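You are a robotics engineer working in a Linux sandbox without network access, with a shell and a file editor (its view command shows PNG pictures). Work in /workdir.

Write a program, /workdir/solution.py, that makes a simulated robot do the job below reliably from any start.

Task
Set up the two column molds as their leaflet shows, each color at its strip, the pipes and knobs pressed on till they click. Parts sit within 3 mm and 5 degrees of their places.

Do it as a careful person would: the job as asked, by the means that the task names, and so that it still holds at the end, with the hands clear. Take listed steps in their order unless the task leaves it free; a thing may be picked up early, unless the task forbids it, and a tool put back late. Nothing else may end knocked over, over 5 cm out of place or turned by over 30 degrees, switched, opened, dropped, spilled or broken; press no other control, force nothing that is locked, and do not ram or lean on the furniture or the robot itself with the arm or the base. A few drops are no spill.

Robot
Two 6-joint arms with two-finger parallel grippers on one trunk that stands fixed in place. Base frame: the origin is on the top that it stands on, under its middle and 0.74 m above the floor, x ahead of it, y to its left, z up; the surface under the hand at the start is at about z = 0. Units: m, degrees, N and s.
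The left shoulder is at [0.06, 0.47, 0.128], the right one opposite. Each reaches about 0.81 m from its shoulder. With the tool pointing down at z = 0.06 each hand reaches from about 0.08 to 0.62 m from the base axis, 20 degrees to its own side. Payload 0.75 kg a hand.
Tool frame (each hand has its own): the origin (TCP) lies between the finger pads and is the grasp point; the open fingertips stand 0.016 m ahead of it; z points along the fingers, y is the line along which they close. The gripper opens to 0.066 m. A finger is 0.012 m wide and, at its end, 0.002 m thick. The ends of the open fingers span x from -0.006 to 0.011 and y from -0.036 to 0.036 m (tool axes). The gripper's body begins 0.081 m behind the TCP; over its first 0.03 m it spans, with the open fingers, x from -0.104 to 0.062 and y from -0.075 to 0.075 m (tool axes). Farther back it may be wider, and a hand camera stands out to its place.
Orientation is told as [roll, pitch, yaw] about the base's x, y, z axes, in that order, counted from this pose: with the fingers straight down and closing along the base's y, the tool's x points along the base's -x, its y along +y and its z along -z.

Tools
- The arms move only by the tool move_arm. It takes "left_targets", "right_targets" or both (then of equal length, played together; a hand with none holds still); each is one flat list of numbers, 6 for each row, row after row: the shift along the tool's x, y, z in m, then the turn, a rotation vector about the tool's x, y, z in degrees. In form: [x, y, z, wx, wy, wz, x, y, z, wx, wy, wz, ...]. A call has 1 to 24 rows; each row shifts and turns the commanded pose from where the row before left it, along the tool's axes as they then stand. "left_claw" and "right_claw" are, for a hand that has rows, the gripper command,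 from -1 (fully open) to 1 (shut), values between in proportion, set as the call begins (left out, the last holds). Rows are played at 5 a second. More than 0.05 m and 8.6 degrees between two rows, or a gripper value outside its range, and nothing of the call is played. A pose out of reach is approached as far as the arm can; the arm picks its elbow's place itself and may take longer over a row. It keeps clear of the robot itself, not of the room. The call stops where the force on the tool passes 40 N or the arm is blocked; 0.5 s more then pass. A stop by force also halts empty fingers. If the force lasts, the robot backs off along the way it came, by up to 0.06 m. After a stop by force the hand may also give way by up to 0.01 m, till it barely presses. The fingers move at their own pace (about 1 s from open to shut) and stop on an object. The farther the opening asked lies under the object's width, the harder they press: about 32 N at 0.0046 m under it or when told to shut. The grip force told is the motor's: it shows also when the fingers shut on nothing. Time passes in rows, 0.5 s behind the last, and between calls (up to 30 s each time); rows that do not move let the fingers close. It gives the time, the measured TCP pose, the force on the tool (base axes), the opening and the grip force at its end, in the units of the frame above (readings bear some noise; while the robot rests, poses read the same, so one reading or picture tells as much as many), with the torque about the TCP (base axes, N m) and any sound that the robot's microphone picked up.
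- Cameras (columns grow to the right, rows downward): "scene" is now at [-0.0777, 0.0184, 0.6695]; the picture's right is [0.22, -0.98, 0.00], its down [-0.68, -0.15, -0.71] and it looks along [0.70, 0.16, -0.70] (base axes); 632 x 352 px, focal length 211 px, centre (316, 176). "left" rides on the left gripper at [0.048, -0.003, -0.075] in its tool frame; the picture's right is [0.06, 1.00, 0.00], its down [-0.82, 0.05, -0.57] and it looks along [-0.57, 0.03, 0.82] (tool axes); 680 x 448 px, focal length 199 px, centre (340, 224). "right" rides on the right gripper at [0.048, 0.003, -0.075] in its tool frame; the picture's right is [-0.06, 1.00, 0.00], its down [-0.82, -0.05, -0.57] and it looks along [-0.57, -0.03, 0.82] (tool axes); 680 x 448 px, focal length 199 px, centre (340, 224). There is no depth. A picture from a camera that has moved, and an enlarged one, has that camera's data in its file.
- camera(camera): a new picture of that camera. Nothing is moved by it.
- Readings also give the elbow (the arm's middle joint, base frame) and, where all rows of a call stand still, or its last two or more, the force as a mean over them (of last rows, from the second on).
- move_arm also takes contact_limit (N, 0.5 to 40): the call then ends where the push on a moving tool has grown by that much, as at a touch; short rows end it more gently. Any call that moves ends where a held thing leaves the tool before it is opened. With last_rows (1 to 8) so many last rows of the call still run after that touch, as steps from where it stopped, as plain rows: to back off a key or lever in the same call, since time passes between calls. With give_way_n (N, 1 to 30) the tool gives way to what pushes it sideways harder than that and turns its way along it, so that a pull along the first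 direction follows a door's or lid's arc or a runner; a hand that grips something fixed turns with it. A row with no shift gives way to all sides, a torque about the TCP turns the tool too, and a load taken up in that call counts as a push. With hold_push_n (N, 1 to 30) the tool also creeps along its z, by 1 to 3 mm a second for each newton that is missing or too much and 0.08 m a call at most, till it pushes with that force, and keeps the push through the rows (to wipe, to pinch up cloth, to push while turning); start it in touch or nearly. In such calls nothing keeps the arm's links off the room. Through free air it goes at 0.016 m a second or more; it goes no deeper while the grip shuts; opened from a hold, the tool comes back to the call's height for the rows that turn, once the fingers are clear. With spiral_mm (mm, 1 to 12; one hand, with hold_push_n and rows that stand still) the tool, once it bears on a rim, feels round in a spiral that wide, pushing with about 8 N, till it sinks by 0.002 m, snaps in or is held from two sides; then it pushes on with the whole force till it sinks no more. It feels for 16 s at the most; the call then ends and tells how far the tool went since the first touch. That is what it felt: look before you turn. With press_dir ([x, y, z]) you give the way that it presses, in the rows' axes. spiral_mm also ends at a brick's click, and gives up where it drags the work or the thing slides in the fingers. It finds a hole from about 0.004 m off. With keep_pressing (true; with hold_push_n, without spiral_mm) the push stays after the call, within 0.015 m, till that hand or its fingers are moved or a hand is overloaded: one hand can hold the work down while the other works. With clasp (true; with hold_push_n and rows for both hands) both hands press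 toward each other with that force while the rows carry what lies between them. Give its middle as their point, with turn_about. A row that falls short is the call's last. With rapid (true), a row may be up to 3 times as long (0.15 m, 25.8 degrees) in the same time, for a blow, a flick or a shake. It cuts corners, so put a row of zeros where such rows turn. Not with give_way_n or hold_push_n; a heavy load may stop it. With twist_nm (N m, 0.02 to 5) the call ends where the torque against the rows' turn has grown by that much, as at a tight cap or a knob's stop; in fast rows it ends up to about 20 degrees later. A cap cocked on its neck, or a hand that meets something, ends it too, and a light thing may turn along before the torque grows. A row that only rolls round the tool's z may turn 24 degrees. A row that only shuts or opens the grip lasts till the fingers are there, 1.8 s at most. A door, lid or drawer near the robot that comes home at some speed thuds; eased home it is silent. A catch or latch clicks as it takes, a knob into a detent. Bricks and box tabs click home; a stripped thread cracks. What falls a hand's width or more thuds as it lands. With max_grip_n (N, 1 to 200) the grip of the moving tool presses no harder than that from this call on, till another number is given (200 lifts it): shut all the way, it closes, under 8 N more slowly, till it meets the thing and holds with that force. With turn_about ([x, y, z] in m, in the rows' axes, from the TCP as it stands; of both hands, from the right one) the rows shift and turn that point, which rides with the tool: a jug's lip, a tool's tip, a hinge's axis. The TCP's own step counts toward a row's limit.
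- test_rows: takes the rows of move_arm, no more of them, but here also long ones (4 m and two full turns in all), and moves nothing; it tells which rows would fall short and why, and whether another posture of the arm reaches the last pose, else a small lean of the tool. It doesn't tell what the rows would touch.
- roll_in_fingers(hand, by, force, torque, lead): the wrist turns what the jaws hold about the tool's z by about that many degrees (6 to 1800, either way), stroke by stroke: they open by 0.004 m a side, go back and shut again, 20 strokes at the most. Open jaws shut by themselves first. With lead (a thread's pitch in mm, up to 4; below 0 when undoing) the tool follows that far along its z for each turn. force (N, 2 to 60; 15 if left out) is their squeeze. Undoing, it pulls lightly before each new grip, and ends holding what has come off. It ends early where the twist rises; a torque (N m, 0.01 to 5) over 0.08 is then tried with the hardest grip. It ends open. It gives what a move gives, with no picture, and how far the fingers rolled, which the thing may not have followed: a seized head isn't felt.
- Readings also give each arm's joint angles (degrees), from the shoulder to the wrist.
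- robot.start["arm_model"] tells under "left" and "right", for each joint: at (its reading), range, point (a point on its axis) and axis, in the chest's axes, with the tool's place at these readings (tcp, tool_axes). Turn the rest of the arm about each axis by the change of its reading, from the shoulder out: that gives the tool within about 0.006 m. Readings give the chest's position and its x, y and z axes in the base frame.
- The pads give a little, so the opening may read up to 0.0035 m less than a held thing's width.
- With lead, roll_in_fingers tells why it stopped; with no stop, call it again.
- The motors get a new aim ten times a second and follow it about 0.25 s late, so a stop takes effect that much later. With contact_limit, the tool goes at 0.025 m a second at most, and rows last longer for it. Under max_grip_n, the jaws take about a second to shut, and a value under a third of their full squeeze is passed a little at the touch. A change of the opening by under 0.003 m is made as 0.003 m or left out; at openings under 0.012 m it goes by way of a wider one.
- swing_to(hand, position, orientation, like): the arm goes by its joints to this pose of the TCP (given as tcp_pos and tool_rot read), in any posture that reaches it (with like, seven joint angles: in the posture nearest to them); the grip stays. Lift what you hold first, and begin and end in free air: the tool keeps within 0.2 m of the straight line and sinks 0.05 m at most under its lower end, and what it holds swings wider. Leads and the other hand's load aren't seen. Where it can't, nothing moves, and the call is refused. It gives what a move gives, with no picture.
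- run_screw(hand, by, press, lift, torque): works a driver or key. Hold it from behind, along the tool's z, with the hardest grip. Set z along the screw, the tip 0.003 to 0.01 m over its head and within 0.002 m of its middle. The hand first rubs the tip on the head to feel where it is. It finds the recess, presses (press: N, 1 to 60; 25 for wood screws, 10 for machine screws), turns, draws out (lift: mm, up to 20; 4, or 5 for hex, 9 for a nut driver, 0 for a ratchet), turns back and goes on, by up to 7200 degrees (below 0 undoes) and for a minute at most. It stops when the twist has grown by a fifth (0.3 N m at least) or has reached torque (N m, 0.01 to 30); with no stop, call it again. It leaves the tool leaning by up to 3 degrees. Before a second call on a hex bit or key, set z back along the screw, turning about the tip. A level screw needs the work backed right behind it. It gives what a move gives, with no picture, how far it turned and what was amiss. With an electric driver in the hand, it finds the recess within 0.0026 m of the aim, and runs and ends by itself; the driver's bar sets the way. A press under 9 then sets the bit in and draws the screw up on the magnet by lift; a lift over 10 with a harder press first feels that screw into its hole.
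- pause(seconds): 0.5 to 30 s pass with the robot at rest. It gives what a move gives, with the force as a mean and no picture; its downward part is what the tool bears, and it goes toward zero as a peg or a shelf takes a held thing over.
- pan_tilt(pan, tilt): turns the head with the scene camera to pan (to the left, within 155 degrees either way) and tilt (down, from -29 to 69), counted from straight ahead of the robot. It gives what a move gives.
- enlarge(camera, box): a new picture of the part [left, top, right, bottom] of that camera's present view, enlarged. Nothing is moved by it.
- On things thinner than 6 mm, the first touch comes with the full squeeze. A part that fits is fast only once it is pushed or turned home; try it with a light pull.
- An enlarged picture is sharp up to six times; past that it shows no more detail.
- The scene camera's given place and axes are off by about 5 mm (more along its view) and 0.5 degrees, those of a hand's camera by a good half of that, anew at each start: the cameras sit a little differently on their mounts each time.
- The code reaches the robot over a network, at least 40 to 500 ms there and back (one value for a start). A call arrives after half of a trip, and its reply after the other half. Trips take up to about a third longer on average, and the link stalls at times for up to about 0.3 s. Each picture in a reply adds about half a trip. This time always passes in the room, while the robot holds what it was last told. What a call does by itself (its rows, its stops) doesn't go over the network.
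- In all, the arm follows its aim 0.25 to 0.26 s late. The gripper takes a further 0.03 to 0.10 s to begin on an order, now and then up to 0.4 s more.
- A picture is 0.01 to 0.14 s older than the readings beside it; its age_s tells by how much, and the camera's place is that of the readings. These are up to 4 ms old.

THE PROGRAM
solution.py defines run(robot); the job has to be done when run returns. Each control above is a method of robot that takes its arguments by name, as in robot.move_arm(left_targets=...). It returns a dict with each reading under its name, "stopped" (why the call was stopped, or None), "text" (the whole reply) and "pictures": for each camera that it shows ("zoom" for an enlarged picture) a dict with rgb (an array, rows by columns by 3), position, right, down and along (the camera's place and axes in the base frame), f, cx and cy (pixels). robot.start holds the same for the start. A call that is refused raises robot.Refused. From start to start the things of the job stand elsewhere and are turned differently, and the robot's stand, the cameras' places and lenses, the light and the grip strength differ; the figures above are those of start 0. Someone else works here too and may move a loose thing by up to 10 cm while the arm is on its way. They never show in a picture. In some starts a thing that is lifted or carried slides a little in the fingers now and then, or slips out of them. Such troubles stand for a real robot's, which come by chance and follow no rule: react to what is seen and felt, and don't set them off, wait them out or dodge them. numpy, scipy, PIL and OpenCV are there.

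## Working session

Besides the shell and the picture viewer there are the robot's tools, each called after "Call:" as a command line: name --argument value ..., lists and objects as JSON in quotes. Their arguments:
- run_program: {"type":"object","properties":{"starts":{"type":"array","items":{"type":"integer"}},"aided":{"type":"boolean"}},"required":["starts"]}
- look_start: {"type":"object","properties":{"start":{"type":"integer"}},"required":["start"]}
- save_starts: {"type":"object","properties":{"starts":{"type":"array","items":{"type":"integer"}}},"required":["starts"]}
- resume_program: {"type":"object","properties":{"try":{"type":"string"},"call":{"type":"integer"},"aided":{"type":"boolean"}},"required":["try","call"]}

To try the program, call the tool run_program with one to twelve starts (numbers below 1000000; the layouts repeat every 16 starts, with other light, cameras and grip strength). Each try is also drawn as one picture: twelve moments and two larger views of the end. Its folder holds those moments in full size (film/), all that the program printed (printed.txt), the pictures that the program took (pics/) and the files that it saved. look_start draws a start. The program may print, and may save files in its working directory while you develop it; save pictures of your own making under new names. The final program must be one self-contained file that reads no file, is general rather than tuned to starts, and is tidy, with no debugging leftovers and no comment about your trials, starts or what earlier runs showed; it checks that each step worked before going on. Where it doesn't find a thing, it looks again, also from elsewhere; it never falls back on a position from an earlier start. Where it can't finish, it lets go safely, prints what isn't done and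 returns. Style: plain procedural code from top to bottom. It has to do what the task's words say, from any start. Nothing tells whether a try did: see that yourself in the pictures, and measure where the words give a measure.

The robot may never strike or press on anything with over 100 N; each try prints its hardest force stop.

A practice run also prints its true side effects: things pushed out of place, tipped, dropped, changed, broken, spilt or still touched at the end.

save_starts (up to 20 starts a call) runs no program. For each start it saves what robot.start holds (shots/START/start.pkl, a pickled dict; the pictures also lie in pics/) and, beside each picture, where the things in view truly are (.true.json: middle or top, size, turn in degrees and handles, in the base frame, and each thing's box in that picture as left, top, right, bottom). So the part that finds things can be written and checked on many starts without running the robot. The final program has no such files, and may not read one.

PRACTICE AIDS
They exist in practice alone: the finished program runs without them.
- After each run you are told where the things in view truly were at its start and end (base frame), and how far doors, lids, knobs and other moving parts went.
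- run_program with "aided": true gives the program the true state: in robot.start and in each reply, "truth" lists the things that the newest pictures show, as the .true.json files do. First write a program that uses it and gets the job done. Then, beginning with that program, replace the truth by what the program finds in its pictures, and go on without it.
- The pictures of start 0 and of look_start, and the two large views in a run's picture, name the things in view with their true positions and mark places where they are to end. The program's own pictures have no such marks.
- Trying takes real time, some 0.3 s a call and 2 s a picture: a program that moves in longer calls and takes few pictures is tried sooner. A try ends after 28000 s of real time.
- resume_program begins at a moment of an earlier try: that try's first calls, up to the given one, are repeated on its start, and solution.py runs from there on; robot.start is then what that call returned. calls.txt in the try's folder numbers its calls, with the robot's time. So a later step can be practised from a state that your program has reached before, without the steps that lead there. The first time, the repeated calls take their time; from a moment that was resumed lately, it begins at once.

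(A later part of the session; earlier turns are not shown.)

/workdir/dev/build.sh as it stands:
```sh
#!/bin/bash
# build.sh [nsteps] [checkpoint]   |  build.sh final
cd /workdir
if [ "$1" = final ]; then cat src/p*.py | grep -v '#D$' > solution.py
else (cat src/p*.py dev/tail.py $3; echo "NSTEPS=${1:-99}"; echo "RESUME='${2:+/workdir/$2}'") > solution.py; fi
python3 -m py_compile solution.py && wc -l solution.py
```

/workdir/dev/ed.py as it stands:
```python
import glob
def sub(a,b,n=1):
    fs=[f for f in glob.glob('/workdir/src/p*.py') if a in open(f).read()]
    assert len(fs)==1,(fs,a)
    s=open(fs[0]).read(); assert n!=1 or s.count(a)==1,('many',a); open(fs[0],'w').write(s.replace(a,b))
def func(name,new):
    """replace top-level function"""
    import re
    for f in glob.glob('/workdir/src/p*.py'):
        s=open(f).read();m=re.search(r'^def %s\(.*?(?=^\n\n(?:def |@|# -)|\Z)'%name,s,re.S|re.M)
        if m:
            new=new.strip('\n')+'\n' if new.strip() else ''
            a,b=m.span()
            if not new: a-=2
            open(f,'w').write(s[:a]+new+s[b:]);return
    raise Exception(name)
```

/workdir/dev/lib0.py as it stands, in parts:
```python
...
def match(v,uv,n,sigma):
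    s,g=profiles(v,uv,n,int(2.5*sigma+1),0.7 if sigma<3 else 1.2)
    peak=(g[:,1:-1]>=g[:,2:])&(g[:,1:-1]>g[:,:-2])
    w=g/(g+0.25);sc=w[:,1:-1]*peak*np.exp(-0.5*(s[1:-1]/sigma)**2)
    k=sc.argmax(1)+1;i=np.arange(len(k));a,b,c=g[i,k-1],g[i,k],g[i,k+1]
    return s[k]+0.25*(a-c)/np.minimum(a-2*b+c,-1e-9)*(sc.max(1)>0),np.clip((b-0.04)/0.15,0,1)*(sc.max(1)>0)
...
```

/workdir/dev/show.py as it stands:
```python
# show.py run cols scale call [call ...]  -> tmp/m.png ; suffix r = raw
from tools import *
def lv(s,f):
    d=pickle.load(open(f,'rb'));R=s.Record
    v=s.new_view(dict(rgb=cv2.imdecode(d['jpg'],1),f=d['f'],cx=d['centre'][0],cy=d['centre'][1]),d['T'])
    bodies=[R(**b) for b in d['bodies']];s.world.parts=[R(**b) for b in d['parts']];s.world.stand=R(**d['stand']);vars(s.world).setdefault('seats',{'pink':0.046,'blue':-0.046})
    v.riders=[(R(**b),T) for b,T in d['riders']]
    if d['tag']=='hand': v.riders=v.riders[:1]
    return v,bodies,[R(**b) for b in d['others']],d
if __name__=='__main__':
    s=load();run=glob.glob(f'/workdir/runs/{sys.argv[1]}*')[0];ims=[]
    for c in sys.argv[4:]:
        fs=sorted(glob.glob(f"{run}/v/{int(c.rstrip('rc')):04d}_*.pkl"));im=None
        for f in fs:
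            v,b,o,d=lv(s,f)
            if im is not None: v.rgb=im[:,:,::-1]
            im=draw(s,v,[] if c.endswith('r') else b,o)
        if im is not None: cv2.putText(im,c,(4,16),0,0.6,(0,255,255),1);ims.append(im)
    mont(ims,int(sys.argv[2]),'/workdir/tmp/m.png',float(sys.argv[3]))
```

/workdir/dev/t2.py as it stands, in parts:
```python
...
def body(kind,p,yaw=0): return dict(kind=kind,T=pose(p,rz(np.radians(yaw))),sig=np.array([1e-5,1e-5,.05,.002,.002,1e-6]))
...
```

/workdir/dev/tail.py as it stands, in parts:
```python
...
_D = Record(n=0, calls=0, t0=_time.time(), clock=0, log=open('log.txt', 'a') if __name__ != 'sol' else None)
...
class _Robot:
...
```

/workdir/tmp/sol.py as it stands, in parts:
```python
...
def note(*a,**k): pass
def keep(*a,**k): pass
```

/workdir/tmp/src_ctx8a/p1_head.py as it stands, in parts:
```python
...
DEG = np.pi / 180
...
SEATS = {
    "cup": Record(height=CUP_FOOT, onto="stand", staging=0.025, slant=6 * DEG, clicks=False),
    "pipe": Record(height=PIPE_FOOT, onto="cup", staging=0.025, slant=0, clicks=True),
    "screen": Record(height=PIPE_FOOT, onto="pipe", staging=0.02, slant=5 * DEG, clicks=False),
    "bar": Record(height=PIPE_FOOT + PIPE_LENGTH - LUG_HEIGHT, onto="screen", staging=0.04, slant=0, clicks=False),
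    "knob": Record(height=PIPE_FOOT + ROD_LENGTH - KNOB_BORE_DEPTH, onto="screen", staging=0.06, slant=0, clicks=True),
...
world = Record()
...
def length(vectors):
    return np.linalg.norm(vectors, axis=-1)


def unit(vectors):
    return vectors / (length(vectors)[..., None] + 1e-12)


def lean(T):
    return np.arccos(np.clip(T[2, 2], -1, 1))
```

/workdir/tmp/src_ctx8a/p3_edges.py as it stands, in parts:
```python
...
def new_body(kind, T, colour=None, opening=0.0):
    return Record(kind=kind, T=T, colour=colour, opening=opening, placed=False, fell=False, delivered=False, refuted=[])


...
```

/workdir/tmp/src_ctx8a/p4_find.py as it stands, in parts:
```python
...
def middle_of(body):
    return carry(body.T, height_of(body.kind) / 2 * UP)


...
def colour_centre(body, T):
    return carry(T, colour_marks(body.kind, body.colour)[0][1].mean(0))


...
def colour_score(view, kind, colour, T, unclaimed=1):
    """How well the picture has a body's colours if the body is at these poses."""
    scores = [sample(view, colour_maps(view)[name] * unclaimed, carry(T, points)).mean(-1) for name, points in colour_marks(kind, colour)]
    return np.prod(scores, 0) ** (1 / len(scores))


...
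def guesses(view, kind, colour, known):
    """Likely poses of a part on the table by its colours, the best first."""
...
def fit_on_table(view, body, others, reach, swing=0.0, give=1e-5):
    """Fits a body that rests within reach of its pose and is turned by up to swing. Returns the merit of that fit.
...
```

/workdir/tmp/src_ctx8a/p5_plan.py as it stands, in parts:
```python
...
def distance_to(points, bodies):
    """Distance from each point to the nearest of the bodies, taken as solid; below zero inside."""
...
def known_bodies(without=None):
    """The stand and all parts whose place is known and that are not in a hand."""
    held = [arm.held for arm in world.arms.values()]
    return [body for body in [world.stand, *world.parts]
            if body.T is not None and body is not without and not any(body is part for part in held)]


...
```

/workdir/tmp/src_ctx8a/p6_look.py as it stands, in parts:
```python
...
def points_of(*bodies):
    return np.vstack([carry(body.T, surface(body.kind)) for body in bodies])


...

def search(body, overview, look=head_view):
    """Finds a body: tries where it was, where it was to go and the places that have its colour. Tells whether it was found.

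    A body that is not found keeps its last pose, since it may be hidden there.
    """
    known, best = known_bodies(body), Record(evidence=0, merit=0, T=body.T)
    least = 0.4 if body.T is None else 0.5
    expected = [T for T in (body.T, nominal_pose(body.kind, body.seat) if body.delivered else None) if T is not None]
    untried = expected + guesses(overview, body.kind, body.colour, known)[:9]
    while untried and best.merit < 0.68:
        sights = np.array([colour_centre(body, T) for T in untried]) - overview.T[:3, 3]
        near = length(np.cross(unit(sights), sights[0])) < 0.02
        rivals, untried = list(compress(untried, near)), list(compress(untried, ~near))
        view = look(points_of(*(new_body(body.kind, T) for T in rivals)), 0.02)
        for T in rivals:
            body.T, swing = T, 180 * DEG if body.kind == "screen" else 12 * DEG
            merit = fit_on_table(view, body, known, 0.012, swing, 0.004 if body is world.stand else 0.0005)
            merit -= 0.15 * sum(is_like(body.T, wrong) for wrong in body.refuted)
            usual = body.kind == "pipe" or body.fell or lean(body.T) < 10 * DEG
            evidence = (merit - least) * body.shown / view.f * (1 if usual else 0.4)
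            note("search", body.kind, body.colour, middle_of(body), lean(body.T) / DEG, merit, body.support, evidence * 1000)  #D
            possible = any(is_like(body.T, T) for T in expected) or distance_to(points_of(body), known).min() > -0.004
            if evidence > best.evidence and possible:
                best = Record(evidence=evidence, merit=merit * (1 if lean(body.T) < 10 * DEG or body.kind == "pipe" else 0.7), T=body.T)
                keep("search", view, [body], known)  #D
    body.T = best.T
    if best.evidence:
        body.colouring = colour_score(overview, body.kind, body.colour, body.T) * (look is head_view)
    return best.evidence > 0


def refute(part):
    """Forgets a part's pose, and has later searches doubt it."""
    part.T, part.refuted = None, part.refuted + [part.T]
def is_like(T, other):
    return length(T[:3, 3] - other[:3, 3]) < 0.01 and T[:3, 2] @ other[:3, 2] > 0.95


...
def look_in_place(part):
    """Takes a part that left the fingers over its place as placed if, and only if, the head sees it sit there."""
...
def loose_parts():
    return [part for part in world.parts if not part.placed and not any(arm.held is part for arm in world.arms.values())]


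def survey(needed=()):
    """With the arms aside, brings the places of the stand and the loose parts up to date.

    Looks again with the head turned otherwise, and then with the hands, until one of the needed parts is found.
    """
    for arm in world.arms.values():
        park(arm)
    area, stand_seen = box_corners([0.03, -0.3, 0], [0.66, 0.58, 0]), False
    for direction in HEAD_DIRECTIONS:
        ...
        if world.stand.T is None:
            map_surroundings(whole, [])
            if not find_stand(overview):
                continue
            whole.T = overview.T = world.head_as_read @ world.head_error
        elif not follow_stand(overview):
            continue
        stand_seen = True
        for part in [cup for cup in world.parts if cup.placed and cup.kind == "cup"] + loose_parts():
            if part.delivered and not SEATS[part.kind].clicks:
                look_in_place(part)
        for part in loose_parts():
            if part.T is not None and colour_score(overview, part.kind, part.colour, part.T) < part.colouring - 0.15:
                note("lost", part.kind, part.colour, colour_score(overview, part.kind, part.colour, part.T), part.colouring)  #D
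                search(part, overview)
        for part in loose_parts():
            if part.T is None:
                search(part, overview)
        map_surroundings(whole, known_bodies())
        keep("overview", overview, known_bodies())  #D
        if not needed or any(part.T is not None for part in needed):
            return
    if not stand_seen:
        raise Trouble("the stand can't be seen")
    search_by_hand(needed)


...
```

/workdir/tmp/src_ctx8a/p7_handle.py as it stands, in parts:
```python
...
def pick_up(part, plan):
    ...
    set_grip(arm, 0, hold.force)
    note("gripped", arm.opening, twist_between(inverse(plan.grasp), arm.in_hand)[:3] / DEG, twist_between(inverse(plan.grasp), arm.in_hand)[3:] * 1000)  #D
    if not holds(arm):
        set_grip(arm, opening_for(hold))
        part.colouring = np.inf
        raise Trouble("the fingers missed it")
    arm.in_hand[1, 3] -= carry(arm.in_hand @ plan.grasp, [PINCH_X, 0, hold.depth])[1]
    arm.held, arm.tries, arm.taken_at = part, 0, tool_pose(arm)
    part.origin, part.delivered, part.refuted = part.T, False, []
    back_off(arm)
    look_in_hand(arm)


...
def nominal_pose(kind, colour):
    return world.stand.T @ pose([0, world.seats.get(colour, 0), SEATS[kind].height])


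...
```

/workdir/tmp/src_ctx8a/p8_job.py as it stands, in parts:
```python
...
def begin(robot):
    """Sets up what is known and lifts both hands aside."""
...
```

```bash
cd /workdir; sed -n 1,207p src/p4*.py; cd dev; ls ../runs/032_start118/v | head -20 | tr '\n' ' '; python3 show.py 032_start118 2 1.0 22 15
```

```text
# ---------------------------------------------------------------- finding things


@lru_cache(maxsize=None)
def surface(kind):
    """Points on the outside of a body."""
    def rings(radius, heights):
        return np.vstack([ring(radius, z, 0.012)[:, :3] for z in heights])

    def slab(half_width, half_length, heights):
        return np.vstack([rectangle(-half_width, half_width, -half_length, half_length, z, 0.008)[:, :3] for z in heights])

    return {
        "stand": slab(STAND_HALF_WIDTH, STAND_HALF_LENGTH, (0, STAND_HEIGHT)),
        "cup": rings(CUP_RADIUS, (0, CUP_HEIGHT)),
        "pipe": rings(PIPE_RADIUS, np.linspace(0, PIPE_LENGTH, 5)),
        "screen": np.vstack([rings(DISC_RADIUS, (0, DISC_HEIGHT)), rings(ROD_RADIUS, np.linspace(0.02, ROD_LENGTH, 9))[::4]]),
        "bar": slab(BAR_HALF_WIDTH, BAR_HALF_LENGTH, (0, BAR_HEIGHT)),
        "knob": rings(KNOB_RADIUS, (0, KNOB_HEIGHT)),
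    }[kind]


def height_of(kind):
    return surface(kind)[:, 2].max()


def middle_of(body):
    return carry(body.T, height_of(body.kind) / 2 * UP)


def tipped(kind, degrees):
    """The pose of a part on the table that is tipped this far, with its middle over the origin."""
    R = spin(1, degrees * DEG)
    middle = middle_of(new_body(kind, pose(R=R)))
    return pose([-middle[0], -middle[1], -(surface(kind) @ R.T)[:, 2].min()], R)


def rest_poses(kind):
    """The ways a part can rest on the table, the usual one first."""
    tips = {"stand": [0], "cup": [0, 180, 90], "pipe": [90, 0], "screen": [0, 97], "bar": [0, 180, 90, 270], "knob": [0, 90, 180]}
    return [tipped(kind, degrees) for degrees in tips[kind]]


def is_on_edge(kind, T):
    return kind == "bar" and abs(T[2, 0]) > 0.8


def flipped(kind, T):
    """The pose of a part that lies in the same place with its top and foot exchanged."""
    return T @ pose((height_of(kind) + LUG_HEIGHT * is_on_edge(kind, T)) * UP, spin(0, np.pi))


def looks_same_turned(kind, T):
    return kind not in ("stand", "bar") and abs(T[2, 2]) > 0.9


def colour_marks(kind, colour):
    """Groups of points of a body, each with the colour that shows there."""
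    points = surface(kind)
    if kind == "stand":
        strips = [[(STRIP_NEAR + STRIP_FAR) / 2, side * SEAT_OFFSET + y, STAND_HEIGHT] for side in (-1, 1) for y in (-0.013, 0, 0.013)]
        return [("dark", points[points[:, 0] > -0.03][::3] * [0.85, 0.93, 1]), ("strip", np.array(strips))]
    if kind == "screen":
        return [(colour, np.vstack([ring(DISC_RADIUS - 0.002, 0.002, 1)[:, :3], ring(0.004, 0.006, 1)[::2, :3]]))]
    middle = points.mean(0)
    return [(colour, middle + (points - middle) * ([0.6, 0.95, 0.6] if kind == "bar" else [0.85, 0.85, 0.93]))]


def colour_centre(body, T):
    return carry(T, colour_marks(body.kind, body.colour)[0][1].mean(0))


def ramp(values, start, full):
    return np.clip((values - start) / (full - start), 0, 1)


def on_table(view, pixels, z=0.0):
    """Where the rays through these pixels meet a level plane."""
    rays = np.concatenate([(pixels - view.centre) / view.f, np.ones(pixels.shape[:-1] + (1,))], -1) @ view.T[:3, :3].T
    return view.T[:3, 3] + rays * ((z - view.T[2, 3]) / np.minimum(rays[..., 2], -1e-3))[..., None]


def pixel_grid(view):
    return np.moveaxis(np.indices(view.size[::-1])[::-1], 0, -1) + 0.5


def colour_maps(view):
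    """For each colour of the kit, how much each pixel has it, judged against the table's wood."""
    if not hasattr(view, "colours"):
        tones = blurred(view, 0.7)
        places = on_table(view, pixel_grid(view)[::4, ::4])
        near = (places[..., 0] > 0) & (places[..., 0] < 0.55) & (np.abs(places[..., 1] - 0.1) < 0.45)
        samples = tones[::4, ::4][near] if near.sum() > 300 else tones[::4, ::4].reshape(-1, 3)
        samples = samples[samples[:, 0] > np.percentile(samples[:, 0], 90) - 0.6]
        wood = np.median(samples[samples[:, 1] > np.percentile(samples[:, 1], 80) - 0.12], 0)
        light, yellow, red = np.moveaxis(tones - wood, 2, 0)
        view.colours = {
            "blue": ramp(yellow, -0.4, -0.55) * ramp(red, -0.15, -0.28),
            "pink": ramp(red, 0.12, 0.24) * ramp(yellow, 0.1, -0.02),
            "grey": ramp(yellow, -0.07, -0.13) * ramp(yellow, -0.6, -0.45) * ramp(red, 0.04, -0.01) * ramp(light, -0.75, -0.5),
            "tan": ramp(yellow, 0.05, 0.12) * ramp(yellow, 0.55, 0.4) * ramp(red, 0.3, 0.22),
            "dark": ramp(light, -0.4, -0.65) * ramp(yellow, -0.08, -0.16),
            "wood": ramp(np.abs(yellow), 0.16, 0.1) * ramp(np.abs(red), 0.13, 0.08) * ramp(light, -0.8, -0.6),
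        }
        view.colours["strip"] = np.maximum(view.colours["blue"], view.colours["pink"])
    return view.colours


def sample(view, image, points):
    """The image's values where these points show; zero outside of it."""
    pixels = project(view, points)
    u, v = np.moveaxis(np.clip(pixels, 0, view.size - 1).astype(int), -1, 0)
    values = image[v, u]
    values[~in_frame(view, pixels)] = 0
    return values


def colour_score(view, kind, colour, T, unclaimed=1):
    """How well the picture has a body's colours if the body is at these poses."""
    scores = [sample(view, colour_maps(view)[name] * unclaimed, carry(T, points)).mean(-1) for name, points in colour_marks(kind, colour)]
    return np.prod(scores, 0) ** (1 / len(scores))


def silhouettes(view, bodies, margin):
    """The pixels that the bodies cover, and those within margin pixels of them."""
    mask = np.zeros(view.size[::-1], np.uint8)
    for body in bodies:
        points = surface(body.kind)
        pieces = [points[points[:, 2] < 0.01], points[points[:, 2] > 0.01]] if body.kind == "screen" else [points]
        for piece in pieces:
            pixels = np.clip(project(view, carry(body.T, piece)), -3000, 3000)
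            cv2.fillConvexPoly(mask, cv2.convexHull(pixels.astype(np.int32)), 1)
    return cv2.dilate(mask, cv2.getStructuringElement(cv2.MORPH_ELLIPSE, (2 * margin + 1,) * 2)) > 0


def before_backdrop(points):
    """How far points lie in front of the leaflets, which lean back."""
    return np.interp(points[..., 1], GRID_Y, world.backdrop) + points[..., 2] * LEAFLET_SLOPE - points[..., 0]


def guesses(view, kind, colour, known):
    """Likely poses of a part on the table by its colours, the best first."""
    places = TABLE[(TABLE[..., 0] > 0.02) & (np.abs(TABLE[..., 1] - 0.1) < 0.48) & (before_backdrop(TABLE) > 0.008)]
    places = places[distance_to(places + 0.01 * UP, known) > 0.006]
    beyond = before_backdrop(on_table(view, pixel_grid(view))) < 0
    unclaimed = np.where(silhouettes(view, known, 1) | beyond, 0.4, 1).astype(np.float32)
    name, marks = colour_marks(kind, colour)[0]
    nearby = cv2.dilate(cv2.blur(colour_maps(view)[name] * unclaimed, (3, 3)), np.ones((5, 5)))
    found = []
    for rank, rest in enumerate(rest_poses(kind)):
        turns = [0] if looks_same_turned(kind, rest) else np.arange(0, 360 if kind == "stand" else 180, 6) * DEG
        ranked = []
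        for turn in turns:
            T = pose(R=spin(2, turn)) @ rest
            probes = carry(T, marks[::len(marks) // 7])
            likely = places[sample(view, nearby, places + probes.mean(0)) > 0.35]
            likely = likely[sample(view, nearby, likely[:, None] + probes).mean(1) > 0.45]
            poses = shifted(T, likely)
            ranked += zip(colour_score(view, kind, colour, poses, unclaimed) - 0.2 * (rank > 0), likely, poses)
        kept = []
        for score, place, T in sorted(ranked, key=lambda entry: -entry[0]):
            if score < 0.25 or len(kept) == 3:
                break
            if all(length(place - other) > 0.03 for other in kept):
                kept.append(place)
                found.append((score, T))
    return [T for _, T in sorted(found, key=lambda entry: -entry[0])]


def holes_agree(view, body, others):
    """From 0 to 1, how well the picture has dark holes where a bar or knob should show them, and only there."""
    sight = unit(carry(inverse(body.T), view.T[:3, 3]))
    if body.kind not in ("bar", "knob") or abs(sight[2]) < 0.3:
        return 0.7
    holes, beside = ((-SEAT_OFFSET, SEAT_OFFSET), 0.01) if body.kind == "bar" else ((0,), 0.007)
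    face = height_of(body.kind) * (sight[2] > 0)
    spots = carry(body.T, [[[0, y + side * beside, face] for side in (0, -1, 1)] for y in holes])
    light = sample(view, blurred(view, 0.7)[..., 0], spots[~hidden(spots[:, 0], view.T[:3, 3], others)])
    darkness = ramp(light @ [1, -0.5, -0.5], -0.1, -0.5).mean() if len(light) else 0.7
    return 1 - darkness if body.kind == "knob" and face else darkness


def level_grid(reach, step):
    """Level shifts by up to reach either way."""
    x, y = np.meshgrid(*[np.linspace(-reach, reach, 2 * int(min(reach / step, 20)) + 3)] * 2)
    return np.c_[x.ravel(), y.ravel(), np.zeros(x.size)]


def fit_on_table(view, body, others, reach, swing=0.0, give=1e-5):
    """Fits a body that rests within reach of its pose and is turned by up to swing. Returns the merit of that fit.

    give is how far the camera's height may be off.
    """
    start, pivot = body.T, colour_centre(body, body.T)
    shifts = level_grid(reach, 1.5 * length(pivot - view.T[:3, 3]) / view.f)
    trials = []
    for turn in [0] if looks_same_turned(body.kind, start) else np.arange(-swing, swing + 0.001, 3 * DEG):
        body.T = pose(pivot, spin(2, turn)) @ shifted(start, -pivot)
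        scores = edge_scores(view, body, shifted(body.T, shifts), others)
        trials.append((scores.max(), shifted(body.T, shifts[scores.argmax()])))
    body.T = max(trials, key=lambda trial: trial[0])[1]
    fit([view], [body], [loose(body, [2 * give, 2 * give, 10 * DEG], [0.01, 0.01, give])], others)
    merit = body.support * min(1.0, colour_score(view, body.kind, body.colour, body.T) / 0.7) * min(1.0, body.shown / 25)
    return merit * (0.7 + 0.3 * holes_agree(view, body, others) if body.kind in ("bar", "knob") else 1)

0007_search.pkl 0009_search.pkl 0010_search.pkl 0011_search.pkl 0012_search.pkl 0013_search.pkl 0014_search.pkl 0015_search.pkl 0018_search.pkl 0022_overview.pkl 0024_sight.pkl 0025_sight.pkl 0028_sight.pkl 0029_sight.pkl 0031_sight.pkl 0032_sight.pkl 0034_sight.pkl 0037_sight.pkl 0039_sight.pkl 0042_look.pkl 
```

View /workdir/tmp/m.png

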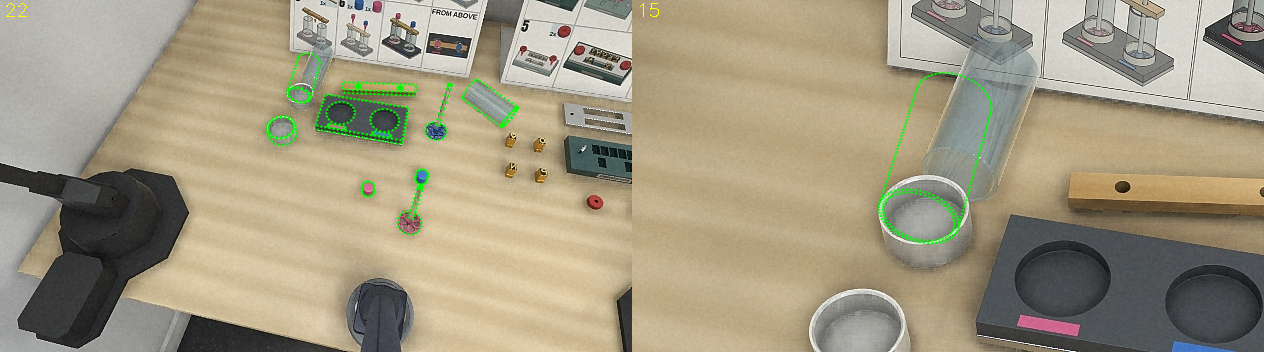

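```bash
cd /workdir; cat > dev/t39.py <<'E'
import glob,re,collections,numpy as np
R=collections.defaultdict(list)
for f in sorted(glob.glob('/workdir/runs/03[012]_*/log.txt')+glob.glob('/workdir/runs/02[89]_*/log.txt')):
    grp=[];first=True
    def flush():
        global grp
        if grp:
            b=max(grp,key=lambda g:g[5])
            if b[5]>0: R[(b[1],first)].append((b[4],f[14:-8].replace('start','')+':'+b[0],b[2],b[3]))
        grp=[]
    for l in open(f):
        m=re.match(r'(\d+) search (\w+) (\w+) \[(.*?)\] (\S+) (\S+) (\S+) (\S+)',l)
        if m:
            g=(m[1],m[2]+' '+m[3],m[4],m[5],float(m[6]),float(m[8]))
            if grp and (grp[-1][1]!=g[1] or (g[0]!=grp[-1][0] and max(x[4] for x in grp)>=0.68 and (g[1].startswith(('pipe','cup'))))): flush()
            grp.append(g)
        else:
            flush()
            if ' plan ' in l: first=False
for k in sorted(R):
    v=sorted(R[k]);print(k,len(v),' '.join('%.2f(%s)'%x[:2] for x in v if x[0]<0.66)[:400],'| next %.2f'%min([x[0] for x in v if x[0]>=0.66]+[9]))
E
python3 dev/t39.py
```

```text
('bar tan', False) 75 0.40(031_104:623) 0.41(029_18:396) 0.42(030_25:397) 0.42(031_104:474) 0.42(031_104:506) 0.43(030_25:409) 0.43(030_25:421) 0.43(030_25:469) 0.43(031_104:452) 0.44(030_25:445) 0.45(030_25:457) 0.46(031_104:808) 0.46(029_18:381) 0.47(030_25:433) 0.47(029_18:371) 0.48(031_104:544) 0.53(028_21:300) 0.55(031_104:728) 0.56(031_104:440) 0.59(032_117:141) 0.61(031_96:224) 0.62(030_16:217) 0.63(031_101:132) | next 0.66
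('bar tan', True) 48  | next 0.79
('cup grey', False) 49 0.41(032_118:206) 0.43(032_118:59) 0.45(032_118:327) 0.46(032_118:285) 0.46(032_118:151) 0.47(032_118:140) 0.48(032_118:375) 0.50(032_118:359) 0.52(032_118:297) 0.53(032_118:170) 0.54(032_118:270) 0.54(032_118:371) 0.55(032_118:241) 0.55(032_118:256) 0.56(032_118:429) 0.57(032_118:126) 0.57(032_118:192) 0.58(032_118:418) 0.59(032_118:346) 0.60(032_118:314) 0.61(032_118:404) | next 0.89
('cup grey', True) 95  | next 0.91
('knob blue', False) 28  | next 0.73
('knob blue', True) 48  | next 0.97
('knob pink', False) 24  | next 0.99
('knob pink', True) 48  | next 0.98
('pipe grey', False) 43 0.44(029_19:156) 0.50(029_19:140) 0.53(031_102:222) 0.55(032_116:177) 0.62(029_28:128) 0.65(029_19:209) 0.65(029_19:131) | next 0.73
('pipe grey', True) 96 0.51(032_118:15) 0.60(029_19:20) 0.62(031_98:16) 0.64(028_22:17) 0.66(029_29:15) | next 0.67
('screen blue', False) 33 0.42(029_28:358) 0.44(029_16:249) 0.47(029_16:339) 0.51(032_109:176) 0.53(029_16:293) 0.54(029_28:237) 0.55(029_30:339) 0.56(029_30:385) 0.57(029_28:414) 0.60(029_29:212) 0.61(029_16:240) 0.62(030_29:183) | next 0.68
('screen blue', True) 48 0.59(028_17:11) | next 0.89
('screen pink', False) 39 0.49(029_19:595) 0.50(029_25:309) 0.50(029_19:550) 0.50(029_25:425) 0.52(029_24:613) 0.53(029_24:290) 0.62(029_19:542) 0.65(029_25:301) | next 0.66
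('screen pink', True) 48  | next 0.86
('stand None', True) 48  | next 0.93
```

```bash
cd /workdir/dev; cat > e3.py <<'E'
from ed import *
func('search','''
def search(body, overview, look=head_view):
    """Finds a body: tries where it was, where it was to go and the places that have its colour. Returns the merit of the find.

    A body that is not found keeps its last pose, since it may be hidden there. Finds far from the stand, where other
    things lie, have to be clearer.
    """
    known, best = known_bodies(body), Record(evidence=0, merit=0, T=body.T)
    least = 0.4 if body.T is None and not body.refuted else 0.5
    expected = [T for T in (body.T, nominal_pose(body.kind, body.seat) if body.delivered else None) if T is not None]
    untried = expected + guesses(overview, body.kind, body.colour, known)[:9]
    while untried and not (best.merit > 0.68 and (body.kind == "pipe" or lean(best.T) < 10 * DEG or best.merit > 0.97)):
        sights = np.array([colour_centre(body, T) for T in untried]) - overview.T[:3, 3]
        near = length(np.cross(unit(sights), sights[0])) < 0.02
        rivals, untried = list(compress(untried, near)), list(compress(untried, ~near))
        view = look(points_of(*(new_body(body.kind, T) for T in rivals)), 0.03)
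        for T in rivals:
            body.T, swing = T, 180 * DEG if body.kind == "screen" else 12 * DEG
            merit = fit_on_table(view, body, known, 0.024 if body.kind == "pipe" else 0.012, swing, 0.004 if body is world.stand else 0.0005)
            merit -= 0.15 * sum(is_like(body.T, wrong) for wrong in body.refuted)
            merit -= 0.15 * (length(body.T[:3, 3] - world.stand.T[:3, 3]) > 0.38)
            usual = body.kind == "pipe" or body.fell or lean(body.T) < 10 * DEG
            evidence = (merit - least) * body.shown / view.f * (1 if usual else 0.4)
            note("search", body.kind, body.colour, middle_of(body), lean(body.T) / DEG, merit, body.support, evidence * 1000)  #D
            possible = any(is_like(body.T, T) for T in expected) or distance_to(points_of(body), known).min() > -0.004
            if evidence > best.evidence and possible:
                best = Record(evidence=evidence, merit=merit, T=body.T)
                keep("search", view, [body], known)  #D
    body.T = best.T
    if best.merit:
        body.colouring = colour_score(overview, body.kind, body.colour, body.T) * (look is head_view)
    return best.merit
''')
sub('''        for part in [cup for cup in world.parts if cup.placed and cup.kind == "cup"] + loose_parts():
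            if part.delivered and not SEATS[part.kind].clicks:
                look_in_place(part)
        for part in loose_parts():
            if part.T is not None and colour_score(overview, part.kind, part.colour, part.T) < part.colouring - 0.15:
                note("lost", part.kind, part.colour, colour_score(overview, part.kind, part.colour, part.T), part.colouring)  #D
                search(part, overview)
        for part in loose_parts():
            if part.T is None:
                search(part, overview)
''','''        follow_parts(overview)
''')
sub('''def survey(needed=()):''','''def follow_parts(overview):
    """Checks that the cups sit in the stand and that the loose parts are where they were, and searches for the rest.

    A doubtful find counts only after all clear ones, and only till the next look, so that it can't mask another part.
    """
    for part in [cup for cup in world.parts if cup.placed and cup.kind == "cup"] + loose_parts():
        if part.delivered and not SEATS[part.kind].clicks:
            look_in_place(part)
    for part in loose_parts():
        part.T = None if part.doubtful else part.T
    for part in loose_parts():
        if part.T is not None and colour_score(overview, part.kind, part.colour, part.T) < part.colouring - 0.15:
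            note("lost", part.kind, part.colour, colour_score(overview, part.kind, part.colour, part.T), part.colouring)  #D
            search(part, overview)
    for last_chance in (False, True):
        for part in loose_parts():
            if part.T is None:
                part.doubtful = search(part, overview) < 0.63
                part.T = None if part.doubtful and not last_chance else part.T


def survey(needed=()):''')
sub("placed=False, fell=False, delivered=False, refuted=[])","placed=False, fell=False, delivered=False, doubtful=False, refuted=[])")
sub("part.origin, part.delivered, part.refuted = part.T, False, []","part.origin, part.delivered, part.doubtful, part.refuted = part.T, False, False, []")
E
python3 e3.py; cat > x22.py <<'E'
def run(robot):
    robot = _Robot(robot)
    begin(robot)
    survey()
    print(' '.join('%s%s' % (p.kind[0], 'X' if p.T is None else '?' * p.doubtful + str(np.round((middle_of(p) - world.stand.T[:3, 3]) * 1000)[:2].astype(int))) for p in world.parts[5:]), _D.calls)
E
cd ..; dev/build.sh 99 "" dev/x22.py
```

```text
1969 solution.py
```

Call:
run_program --starts '[118,19,98,22,29]'

```text
start 118: the program crashed; ended at 19 s after 18 calls; force stops 0; side effects: none; picture: runs/033_start118/film.png
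truly, at the start (base frame, m): pipe end cup middle [0.304, 0.255, 0.012], turned 173.0 degrees; pink flower screen middle [0.165, -0.026, 0.071], turned -154.0 degrees; pipe end cup middle [0.398, 0.242, 0.012], turned -148.0 degrees; blue star screen middle [0.374, -0.053, 0.071], turned 68.0 degrees; wooden guide bar middle [0.456, 0.081, 0.008], turned -81.0 degrees; clear mold pipe middle [0.478, 0.226, 0.025], turned -1.0 degrees; pink pull knob middle [0.212, 0.058, 0.01], turned 138.0 degrees; clear mold pipe middle [0.451, -0.153, 0.025], turned -126.0 degrees; blue pull knob middle [0.258, -0.036, 0.01], turned 59.0 degrees; column mold stand middle [0.365, 0.1, 0.011], turned -90.0 degrees; letter n block middle [0.305, -0.2, 0.014], turned -94.0 degrees; heart block middle [0.375, -0.2, 0.014], turned -93.0 degrees; letter p block middle [0.305, -0.255, 0.014], turned -85.0 degrees; letter o block middle [0.375, -0.255, 0.014], turned -87.0 degrees; column mold leaflet middle [0.629, 0.1, 0.133], turned -90.0 degrees; red clamp nut middle [0.27, -0.35, 0.007], turned 0.0 degrees
truly, at the end (base frame, m): pipe end cup middle [0.304, 0.255, 0.012], turned 173.0 degrees; pink flower screen middle [0.165, -0.026, 0.071], turned -154.0 degrees; pipe end cup middle [0.398, 0.242, 0.012], turned -148.0 degrees; blue star screen middle [0.374, -0.053, 0.071], turned 68.0 degrees; wooden guide bar middle [0.456, 0.081, 0.008], turned -81.0 degrees; clear mold pipe middle [0.478, 0.226, 0.025], turned -1.0 degrees; pink pull knob middle [0.212, 0.058, 0.01], turned 138.0 degrees; clear mold pipe middle [0.451, -0.153, 0.025], turned -126.0 degrees; blue pull knob middle [0.258, -0.036, 0.01], turned 59.0 degrees; embosser bed middle [0.365, -0.39, 0.022],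 turned -90.0 degrees; clamp frame middle [0.47, -0.39, 0.005], turned -90.0 degrees; embosser leaflet middle [0.629, -0.39, 0.133], turned -90.0 degrees; red clamp nut middle [0.27, -0.43, 0.007], turned 0.0 degrees; red clamp nut middle [0.27, -0.35, 0.007], turned 0.0 degrees; letter o block middle [0.375, -0.255, 0.014], turned -87.0 degrees; letter p block middle [0.305, -0.255, 0.014], turned -85.0 degrees
Traceback (most recent call last):
  File "solution.py", line 1967, in run
    print(' '.join('%s%s' % (p.kind[0], 'X' if p.T is None else '?' * p.doubtful + str(np.round((middle_of(p) - world.stand.T[:3, 3]) * 1000)[:2].astype(int))) for p in world.parts[5:]), _D.calls)
          ~~~~~~~~^^^^^^^^^^^^^^^^^^^^^^^^^^^^^^^^^^^^^^^^^^^^^^^^^^^^^^^^^^^^^^^^^^^^^^^^^^^^^^^^^^^^^^^^^^^^^^^^^^^^^^^^^^^^^^^^^^^^^^^^^^^^^^^^^^^^^^^^^^^^^^^^^^^^^^^^^^^^^^^^^^^^^^^
  File "solution.py", line 1967, in <genexpr>
    print(' '.join('%s%s' % (p.kind[0], 'X' if p.T is None else '?' * p.doubtful + str(np.round((middle_of(p) - world.stand.T[:3, 3]) * 1000)[:2].astype(int))) for p in world.parts[5:]), _D.calls)
                                                                ~~~~^~~~~~~~~~~~
TypeError: can't multiply sequence by non-int of type 'numpy.bool'

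start 19: the program crashed; ended at 19 s after 18 calls; force stops 0; side effects: none; picture: runs/033_start19/film.png
truly, at the start (base frame, m): pipe end cup middle [0.263, 0.26, 0.012], turned 31.0 degrees; pink flower screen middle [0.157, 0.079, 0.071], turned 159.0 degrees; pipe end cup middle [0.316, -0.134, 0.012], turned -166.0 degrees; blue star screen middle [0.472, 0.059, 0.071], turned -143.0 degrees; wooden guide bar middle [0.336, 0.376, 0.008], turned 23.0 degrees; clear mold pipe middle [0.476, 0.278, 0.05], turned -89.0 degrees; pink pull knob middle [0.27, 0.165, 0.01], turned -66.0 degrees; clear mold pipe middle [0.427, -0.105, 0.025], turned 128.0 degrees; blue pull knob middle [0.193, -0.03, 0.01], turned -110.0 degrees; embosser bed middle [0.365, -0.39, 0.022], turned -90.0 degrees; clamp frame middle [0.47, -0.39, 0.005], turned -90.0 degrees; red clamp nut middle [0.27, -0.43, 0.007], turned 0.0 degrees; red clamp nut middle [0.27, -0.35, 0.007], turned 0.0 degrees; embosser leaflet middle [0.629, -0.39, 0.133], turned -90.0 degrees; letter o block middle [0.375, -0.255, 0.014], turned -87.0 degrees; letter p block middle [0.305, -0.255, 0.014], turned -85.0 degrees
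truly, at the end (base frame, m): pipe end cup middle [0.263, 0.26, 0.012], turned 31.0 degrees; pink flower screen middle [0.157, 0.079, 0.071], turned 159.0 degrees; pipe end cup middle [0.316, -0.134, 0.012], turned -166.0 degrees; blue star screen middle [0.472, 0.059, 0.071], turned -143.0 degrees; wooden guide bar middle [0.336, 0.376, 0.008], turned 23.0 degrees; clear mold pipe middle [0.476, 0.278, 0.05], turned -89.0 degrees; pink pull knob middle [0.27, 0.165, 0.01], turned -66.0 degrees; clear mold pipe middle [0.427, -0.105, 0.025], turned 128.0 degrees; blue pull knob middle [0.193, -0.03, 0.01], turned -110.0 degrees; embosser bed middle [0.365, -0.39, 0.022], turned -90.0 degrees; embosser leaflet middle [0.629, -0.39, 0.133], turned -90.0 degrees; clamp frame middle [0.47, -0.39, 0.005], turned -90.0 degrees; red clamp nut middle [0.27, -0.43, 0.007], turned 0.0 degrees; red clamp nut middle [0.27, -0.35, 0.007], turned 0.0 degrees; letter o block middle [0.375, -0.255, 0.014], turned -87.0 degrees; letter p block middle [0.305, -0.255, 0.014], turned -85.0 degrees
Traceback (most recent call last):
  File "solution.py", line 1967, in run
    print(' '.join('%s%s' % (p.kind[0], 'X' if p.T is None else '?' * p.doubtful + str(np.round((middle_of(p) - world.stand.T[:3, 3]) * 1000)[:2].astype(int))) for p in world.parts[5:]), _D.calls)
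          ~~~~~~~~^^^^^^^^^^^^^^^^^^^^^^^^^^^^^^^^^^^^^^^^^^^^^^^^^^^^^^^^^^^^^^^^^^^^^^^^^^^^^^^^^^^^^^^^^^^^^^^^^^^^^^^^^^^^^^^^^^^^^^^^^^^^^^^^^^^^^^^^^^^^^^^^^^^^^^^^^^^^^^^^^^^^^^^
  File "solution.py", line 1967, in <genexpr>
    print(' '.join('%s%s' % (p.kind[0], 'X' if p.T is None else '?' * p.doubtful + str(np.round((middle_of(p) - world.stand.T[:3, 3]) * 1000)[:2].astype(int))) for p in world.parts[5:]), _D.calls)
                                                                ~~~~^~~~~~~~~~~~
TypeError: can't multiply sequence by non-int of type 'numpy.bool'

start 98: the program crashed; ended at 29 s after 28 calls; force stops 0; side effects: none; picture: runs/033_start98/film.png
truly, at the start (base frame, m): pipe end cup middle [0.166, 0.183, 0.012], turned -35.0 degrees; pink flower screen middle [0.366, 0.272, 0.071], turned 143.0 degrees; pipe end cup middle [0.329, -0.047, 0.012], turned -17.0 degrees; blue star screen middle [0.168, -0.016, 0.071], turned -137.0 degrees; wooden guide bar middle [0.481, 0.136, 0.008], turned -101.0 degrees; clear mold pipe middle [0.484, 0.372, 0.025], turned 89.0 degrees; pink pull knob middle [0.219, 0.266, 0.01], turned -23.0 degrees; clear mold pipe middle [0.436, -0.089, 0.025], turned 19.0 degrees; blue pull knob middle [0.243, 0.031, 0.01], turned -36.0 degrees; column mold stand middle [0.365, 0.1, 0.011], turned -90.0 degrees; letter n block middle [0.305, -0.2, 0.014], turned -94.0 degrees; heart block middle [0.375, -0.2, 0.014], turned -93.0 degrees; letter p block middle [0.305, -0.255, 0.014], turned -85.0 degrees; letter o block middle [0.375, -0.255, 0.014], turned -87.0 degrees; red clamp nut middle [0.27, -0.35, 0.007], turned 0.0 degrees; column mold leaflet middle [0.621, 0.103, 0.133],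 turned -90.0 degrees
truly, at the end (base frame, m): pipe end cup middle [0.166, 0.183, 0.012], turned -35.0 degrees; pink flower screen middle [0.366, 0.272, 0.071], turned 143.0 degrees; pipe end cup middle [0.329, -0.047, 0.012], turned -17.0 degrees; blue star screen middle [0.168, -0.016, 0.071], turned -137.0 degrees; wooden guide bar middle [0.481, 0.136, 0.008], turned -101.0 degrees; clear mold pipe middle [0.484, 0.372, 0.025], turned 89.0 degrees; pink pull knob middle [0.219, 0.266, 0.01], turned -23.0 degrees; clear mold pipe middle [0.436, -0.089, 0.025], turned 19.0 degrees; blue pull knob middle [0.243, 0.031, 0.01], turned -36.0 degrees; embosser bed middle [0.365, -0.39, 0.022], turned -90.0 degrees; embosser leaflet middle [0.629, -0.39, 0.133], turned -90.0 degrees; clamp frame middle [0.47, -0.39, 0.005], turned -90.0 degrees; red clamp nut middle [0.27, -0.43, 0.007], turned 0.0 degrees; red clamp nut middle [0.27, -0.35, 0.007], turned 0.0 degrees; letter o block middle [0.375, -0.255, 0.014], turned -87.0 degrees; letter p block middle [0.305, -0.255, 0.014], turned -85.0 degrees
Traceback (most recent call last):
  File "solution.py", line 1967, in run
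    print(' '.join('%s%s' % (p.kind[0], 'X' if p.T is None else '?' * p.doubtful + str(np.round((middle_of(p) - world.stand.T[:3, 3]) * 1000)[:2].astype(int))) for p in world.parts[5:]), _D.calls)
          ~~~~~~~~^^^^^^^^^^^^^^^^^^^^^^^^^^^^^^^^^^^^^^^^^^^^^^^^^^^^^^^^^^^^^^^^^^^^^^^^^^^^^^^^^^^^^^^^^^^^^^^^^^^^^^^^^^^^^^^^^^^^^^^^^^^^^^^^^^^^^^^^^^^^^^^^^^^^^^^^^^^^^^^^^^^^^^^
  File "solution.py", line 1967, in <genexpr>
    print(' '.join('%s%s' % (p.kind[0], 'X' if p.T is None else '?' * p.doubtful + str(np.round((middle_of(p) - world.stand.T[:3, 3]) * 1000)[:2].astype(int))) for p in world.parts[5:]), _D.calls)
                                                                ~~~~^~~~~~~~~~~~
TypeError: can't multiply sequence by non-int of type 'numpy.bool'

start 22: the program crashed; ended at 26 s after 18 calls; force stops 0; side effects: none; picture: runs/033_start22/film.png
truly, at the start (base frame, m): pipe end cup middle [0.304, 0.255, 0.012], turned 173.0 degrees; pink flower screen middle [0.165, -0.026, 0.071], turned -154.0 degrees; pipe end cup middle [0.398, 0.242, 0.012], turned -148.0 degrees; blue star screen middle [0.374, -0.053, 0.071], turned 68.0 degrees; wooden guide bar middle [0.456, 0.081, 0.008], turned -81.0 degrees; clear mold pipe middle [0.478, 0.226, 0.025], turned -1.0 degrees; pink pull knob middle [0.212, 0.058, 0.01], turned 138.0 degrees; clear mold pipe middle [0.451, -0.153, 0.025], turned -126.0 degrees; blue pull knob middle [0.258, -0.036, 0.01], turned 59.0 degrees; heart block middle [0.375, -0.2, 0.014], turned -93.0 degrees; letter n block middle [0.305, -0.2, 0.014], turned -94.0 degrees; column mold stand middle [0.365, 0.1, 0.011], turned -90.0 degrees; letter o block middle [0.375, -0.255, 0.014], turned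 -87.0 degrees; letter p block middle [0.305, -0.255, 0.014], turned -85.0 degrees; column mold leaflet middle [0.629, 0.1, 0.133], turned -90.0 degrees; red clamp nut middle [0.27, -0.35, 0.007], turned 0.0 degrees
truly, at the end (base frame, m): pipe end cup middle [0.304, 0.255, 0.012], turned 173.0 degrees; pink flower screen middle [0.165, -0.026, 0.071], turned -154.0 degrees; pipe end cup middle [0.398, 0.242, 0.012], turned -148.0 degrees; blue star screen middle [0.374, -0.053, 0.071], turned 68.0 degrees; wooden guide bar middle [0.456, 0.081, 0.008], turned -81.0 degrees; clear mold pipe middle [0.478, 0.226, 0.025], turned -1.0 degrees; pink pull knob middle [0.212, 0.058, 0.01], turned 138.0 degrees; clear mold pipe middle [0.451, -0.153, 0.025], turned -126.0 degrees; blue pull knob middle [0.258, -0.036, 0.01], turned 59.0 degrees; embosser bed middle [0.365, -0.39, 0.022], turned -90.0 degrees; clamp frame middle [0.47, -0.39, 0.005], turned -90.0 degrees; embosser leaflet middle [0.629, -0.39, 0.133], turned -90.0 degrees; red clamp nut middle [0.27, -0.43, 0.007], turned 0.0 degrees; red clamp nut middle [0.27, -0.35, 0.007], turned 0.0 degrees; letter o block middle [0.375, -0.255, 0.014], turned -87.0 degrees; letter p block middle [0.305, -0.255, 0.014], turned -85.0 degrees
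Traceback (most recent call last):
  File "solution.py", line 1967, in run
    print(' '.join('%s%s' % (p.kind[0], 'X' if p.T is None else '?' * p.doubtful + str(np.round((middle_of(p) - world.stand.T[:3, 3]) * 1000)[:2].astype(int))) for p in world.parts[5:]), _D.calls)
          ~~~~~~~~^^^^^^^^^^^^^^^^^^^^^^^^^^^^^^^^^^^^^^^^^^^^^^^^^^^^^^^^^^^^^^^^^^^^^^^^^^^^^^^^^^^^^^^^^^^^^^^^^^^^^^^^^^^^^^^^^^^^^^^^^^^^^^^^^^^^^^^^^^^^^^^^^^^^^^^^^^^^^^^^^^^^^^^
  File "solution.py", line 1967, in <genexpr>
    print(' '.join('%s%s' % (p.kind[0], 'X' if p.T is None else '?' * p.doubtful + str(np.round((middle_of(p) - world.stand.T[:3, 3]) * 1000)[:2].astype(int))) for p in world.parts[5:]), _D.calls)
                                                                ~~~~^~~~~~~~~~~~
TypeError: can't multiply sequence by non-int of type 'numpy.bool'

start 29: the program crashed; ended at 21 s after 17 calls; force stops 0; side effects: none; picture: runs/033_start29/film.png
truly, at the start (base frame, m): pipe end cup middle [0.257, 0.162, 0.012], turned -64.0 degrees; pink flower screen middle [0.379, 0.251, 0.071], turned -53.0 degrees; pipe end cup middle [0.165, 0.017, 0.012], turned -118.0 degrees; blue star screen middle [0.476, 0.187, 0.071], turned -145.0 degrees; wooden guide bar middle [0.325, 0.375, 0.008], turned 170.0 degrees; clear mold pipe middle [0.456, 0.338, 0.025], turned 90.0 degrees; pink pull knob middle [0.148, 0.172, 0.01], turned -39.0 degrees; clear mold pipe middle [0.411, -0.04, 0.025], turned 9.0 degrees; blue pull knob middle [0.28, -0.042, 0.01], turned 88.0 degrees; embosser bed middle [0.365, -0.39, 0.022], turned -90.0 degrees; clamp frame middle [0.47, -0.39, 0.005], turned -90.0 degrees; red clamp nut middle [0.27, -0.43, 0.007], turned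 0.0 degrees; red clamp nut middle [0.27, -0.35, 0.007], turned 0.0 degrees; embosser leaflet middle [0.629, -0.39, 0.133], turned -90.0 degrees; letter o block middle [0.375, -0.255, 0.014], turned -87.0 degrees; letter p block middle [0.305, -0.255, 0.014], turned -85.0 degrees
truly, at the end (base frame, m): pipe end cup middle [0.257, 0.162, 0.012], turned -64.0 degrees; pink flower screen middle [0.379, 0.251, 0.071], turned -53.0 degrees; pipe end cup middle [0.165, 0.017, 0.012], turned -118.0 degrees; blue star screen middle [0.476, 0.187, 0.071], turned -145.0 degrees; wooden guide bar middle [0.325, 0.375, 0.008], turned 170.0 degrees; clear mold pipe middle [0.456, 0.338, 0.025], turned 90.0 degrees; pink pull knob middle [0.148, 0.172, 0.01], turned -39.0 degrees; clear mold pipe middle [0.411, -0.04, 0.025], turned 9.0 degrees; blue pull knob middle [0.28, -0.042, 0.01], turned 88.0 degrees; embosser bed middle [0.365, -0.39, 0.022], turned -90.0 degrees; red clamp nut middle [0.27, -0.43, 0.007], turned 0.0 degrees; clamp frame middle [0.47, -0.39, 0.005], turned -90.0 degrees; embosser leaflet middle [0.629, -0.39, 0.133], turned -90.0 degrees; red clamp nut middle [0.27, -0.35, 0.007], turned 0.0 degrees; letter o block middle [0.375, -0.255, 0.014], turned -87.0 degrees; letter p block middle [0.305, -0.255, 0.014], turned -85.0 degrees
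Traceback (most recent call last):
  File "solution.py", line 1967, in run
    print(' '.join('%s%s' % (p.kind[0], 'X' if p.T is None else '?' * p.doubtful + str(np.round((middle_of(p) - world.stand.T[:3, 3]) * 1000)[:2].astype(int))) for p in world.parts[5:]), _D.calls)
          ~~~~~~~~^^^^^^^^^^^^^^^^^^^^^^^^^^^^^^^^^^^^^^^^^^^^^^^^^^^^^^^^^^^^^^^^^^^^^^^^^^^^^^^^^^^^^^^^^^^^^^^^^^^^^^^^^^^^^^^^^^^^^^^^^^^^^^^^^^^^^^^^^^^^^^^^^^^^^^^^^^^^^^^^^^^^^^^
  File "solution.py", line 1967, in <genexpr>
    print(' '.join('%s%s' % (p.kind[0], 'X' if p.T is None else '?' * p.doubtful + str(np.round((middle_of(p) - world.stand.T[:3, 3]) * 1000)[:2].astype(int))) for p in world.parts[5:]), _D.calls)
                                                                ~~~~^~~~~~~~~~~~
TypeError: can't multiply sequence by non-int of type 'numpy.bool'
```

```bash
cd /workdir; for s in 118 19 98 22 29; do echo "== $s"; grep "search \(pipe\|cup\)" runs/033_start$s/log.txt | awk '{print $1,$3,$5,$6,$7,$8,$9}' | tr '\n' '|' | cut -c1-1300; echo; done
```

```text
== 118
14 pipe [0.463 -0.151 0.025] 90.00 0.91|15 pipe [0.453 0.246 0.025] 90.00 0.447|15 pipe [0.436 0.201 0.050] 0.007 0.302|16 pipe [0.490 0.228 0.025] 90.02 0.86|16 pipe [0.469 0.248 0.050] 0.001 0.337|17 cup [0.315 0.257 0.012] 0.008 0.94|17 cup [0.303 0.250 0.028] 90.00 0.615|17 cup [0.315 0.257 0.012] 179.99 0.92|18 cup [0.410 0.244 0.012] 0.008 0.92|18 cup [0.396 0.239 0.028] 90.00 0.527|18 cup [0.410 0.244 0.012] 179.99 0.85|

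== 19
14 pipe [0.430 -0.106 0.024] 90.00 0.78|14 pipe [0.418 -0.084 0.050] 0.006 0.249|15 pipe [0.452 -0.359 0.025] 90.00 0.248|16 pipe [0.505 0.288 0.025] 90.00 0.614|16 pipe [0.481 0.277 0.050] 0.035 0.90|17 cup [0.268 0.260 0.012] 0.017 0.97|17 cup [0.268 0.260 0.012] 179.99 0.97|17 cup [0.261 0.253 0.028] 90.00 0.500|18 cup [0.318 -0.135 0.012] 0.018 0.97|18 cup [0.308 -0.129 0.028] 90.00 0.531|18 cup [0.319 -0.135 0.012] 179.99 0.95|

== 98
14 pipe [0.490 0.373 0.025] 90.00 0.613|15 pipe [0.440 -0.087 0.025] 90.01 0.667|15 pipe [0.411 -0.064 0.050] 0.005 0.224|16 pipe [0.454 -0.358 0.025] 90.00 0.236|17 pipe [0.141 0.164 0.050] 0.004 0.436|18 pipe [0.417 -0.069 0.050] 0.001 0.209|19 pipe [0.490 0.373 0.025] 90.00 0.609|20 pipe [0.454 -0.353 0.025] 90.00 0.227|21 pipe [0.584 -0.200 0.025] 90.00 0.369|21 pipe [0.537 -0.213 0.050] 0.010 0.406|22 pipe [0.138 0.165 0.050] 0.003 0.148|23 pipe [0.284 -0.039 0.050] 0.008 0.340|24 cup [0.333 -0.046 0.012] 0.017 0.95|24 cup [0.333 -0.046 0.012] 179.99 0.95|24 cup [0.322 -0.045 0.028] 90.00 0.540|25 cup [0.170 0.185 0.012] 0.015 0.97|25 cup [0.168 0.180 0.028] 90.00 0.578|25 cup [0.170 0.185 0.012] 179.99 0.97|26 pipe [0.490 0.373 0.025] 90.00 0.662|26 pipe [0.472 0.353 0.050] 0.003 0.141|27 pipe [0.454 -0.358 0.025] 90.00 0.231|28 pipe [0.585 -0.200 0.025] 90.00 0.376|28 pipe [0.537 -0.213 0.050] 0.010 0.372|28 pipe [0.60 -0.17 0.05] 0.001 0.171|

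== 22
14 pipe [0.453 -0.152 0.025] 89.98 0.95|15 pipe [0.438 0.229 0.025] 90.00 0.574|15 pipe [0.392 0.244 0.050] 0.005 0.289|16 pipe [0.479 0.228 0.025] 90.02 0.83|16 pipe [0.457 0.236 0.050] 0.003 0.354|17 cup [0.303 0.255 0.012] 0.017 0.95|17 cup [0.292 0.249 0.028] 90.00 0.630|17 cup [0.303 0.255 0.012] 179.99 0.99|18 cup [0.398 0.243 0.012] 0.017 0.92|18 cup [0.384 0.237 0.028] 90.00 0.595|18 cup [0.398 0.243 0.012] 179.99 0.94|

== 29
14 pipe [0.409 -0.041 0.024] 90.03 0.83|14 pipe [0.408 -0.039 0.050] 0.001 0.317|15 pipe [0.455 0.336 0.025] 90.00 0.85|15 pipe [0.421 0.295 0.050] 0.004 0.191|16 cup [0.161 0.017 0.012] 0.019 0.97|16 cup [0.155 0.018 0.028] 90.00 0.597|16 cup [0.161 0.017 0.012] 179.98 0.99|17 cup [0.254 0.161 0.012] 0.011 0.98|17 cup [0.245 0.159 0.028] 90.00 0.605|17 cup [0.255 0.161 0.012] 179.99 0.99|
```

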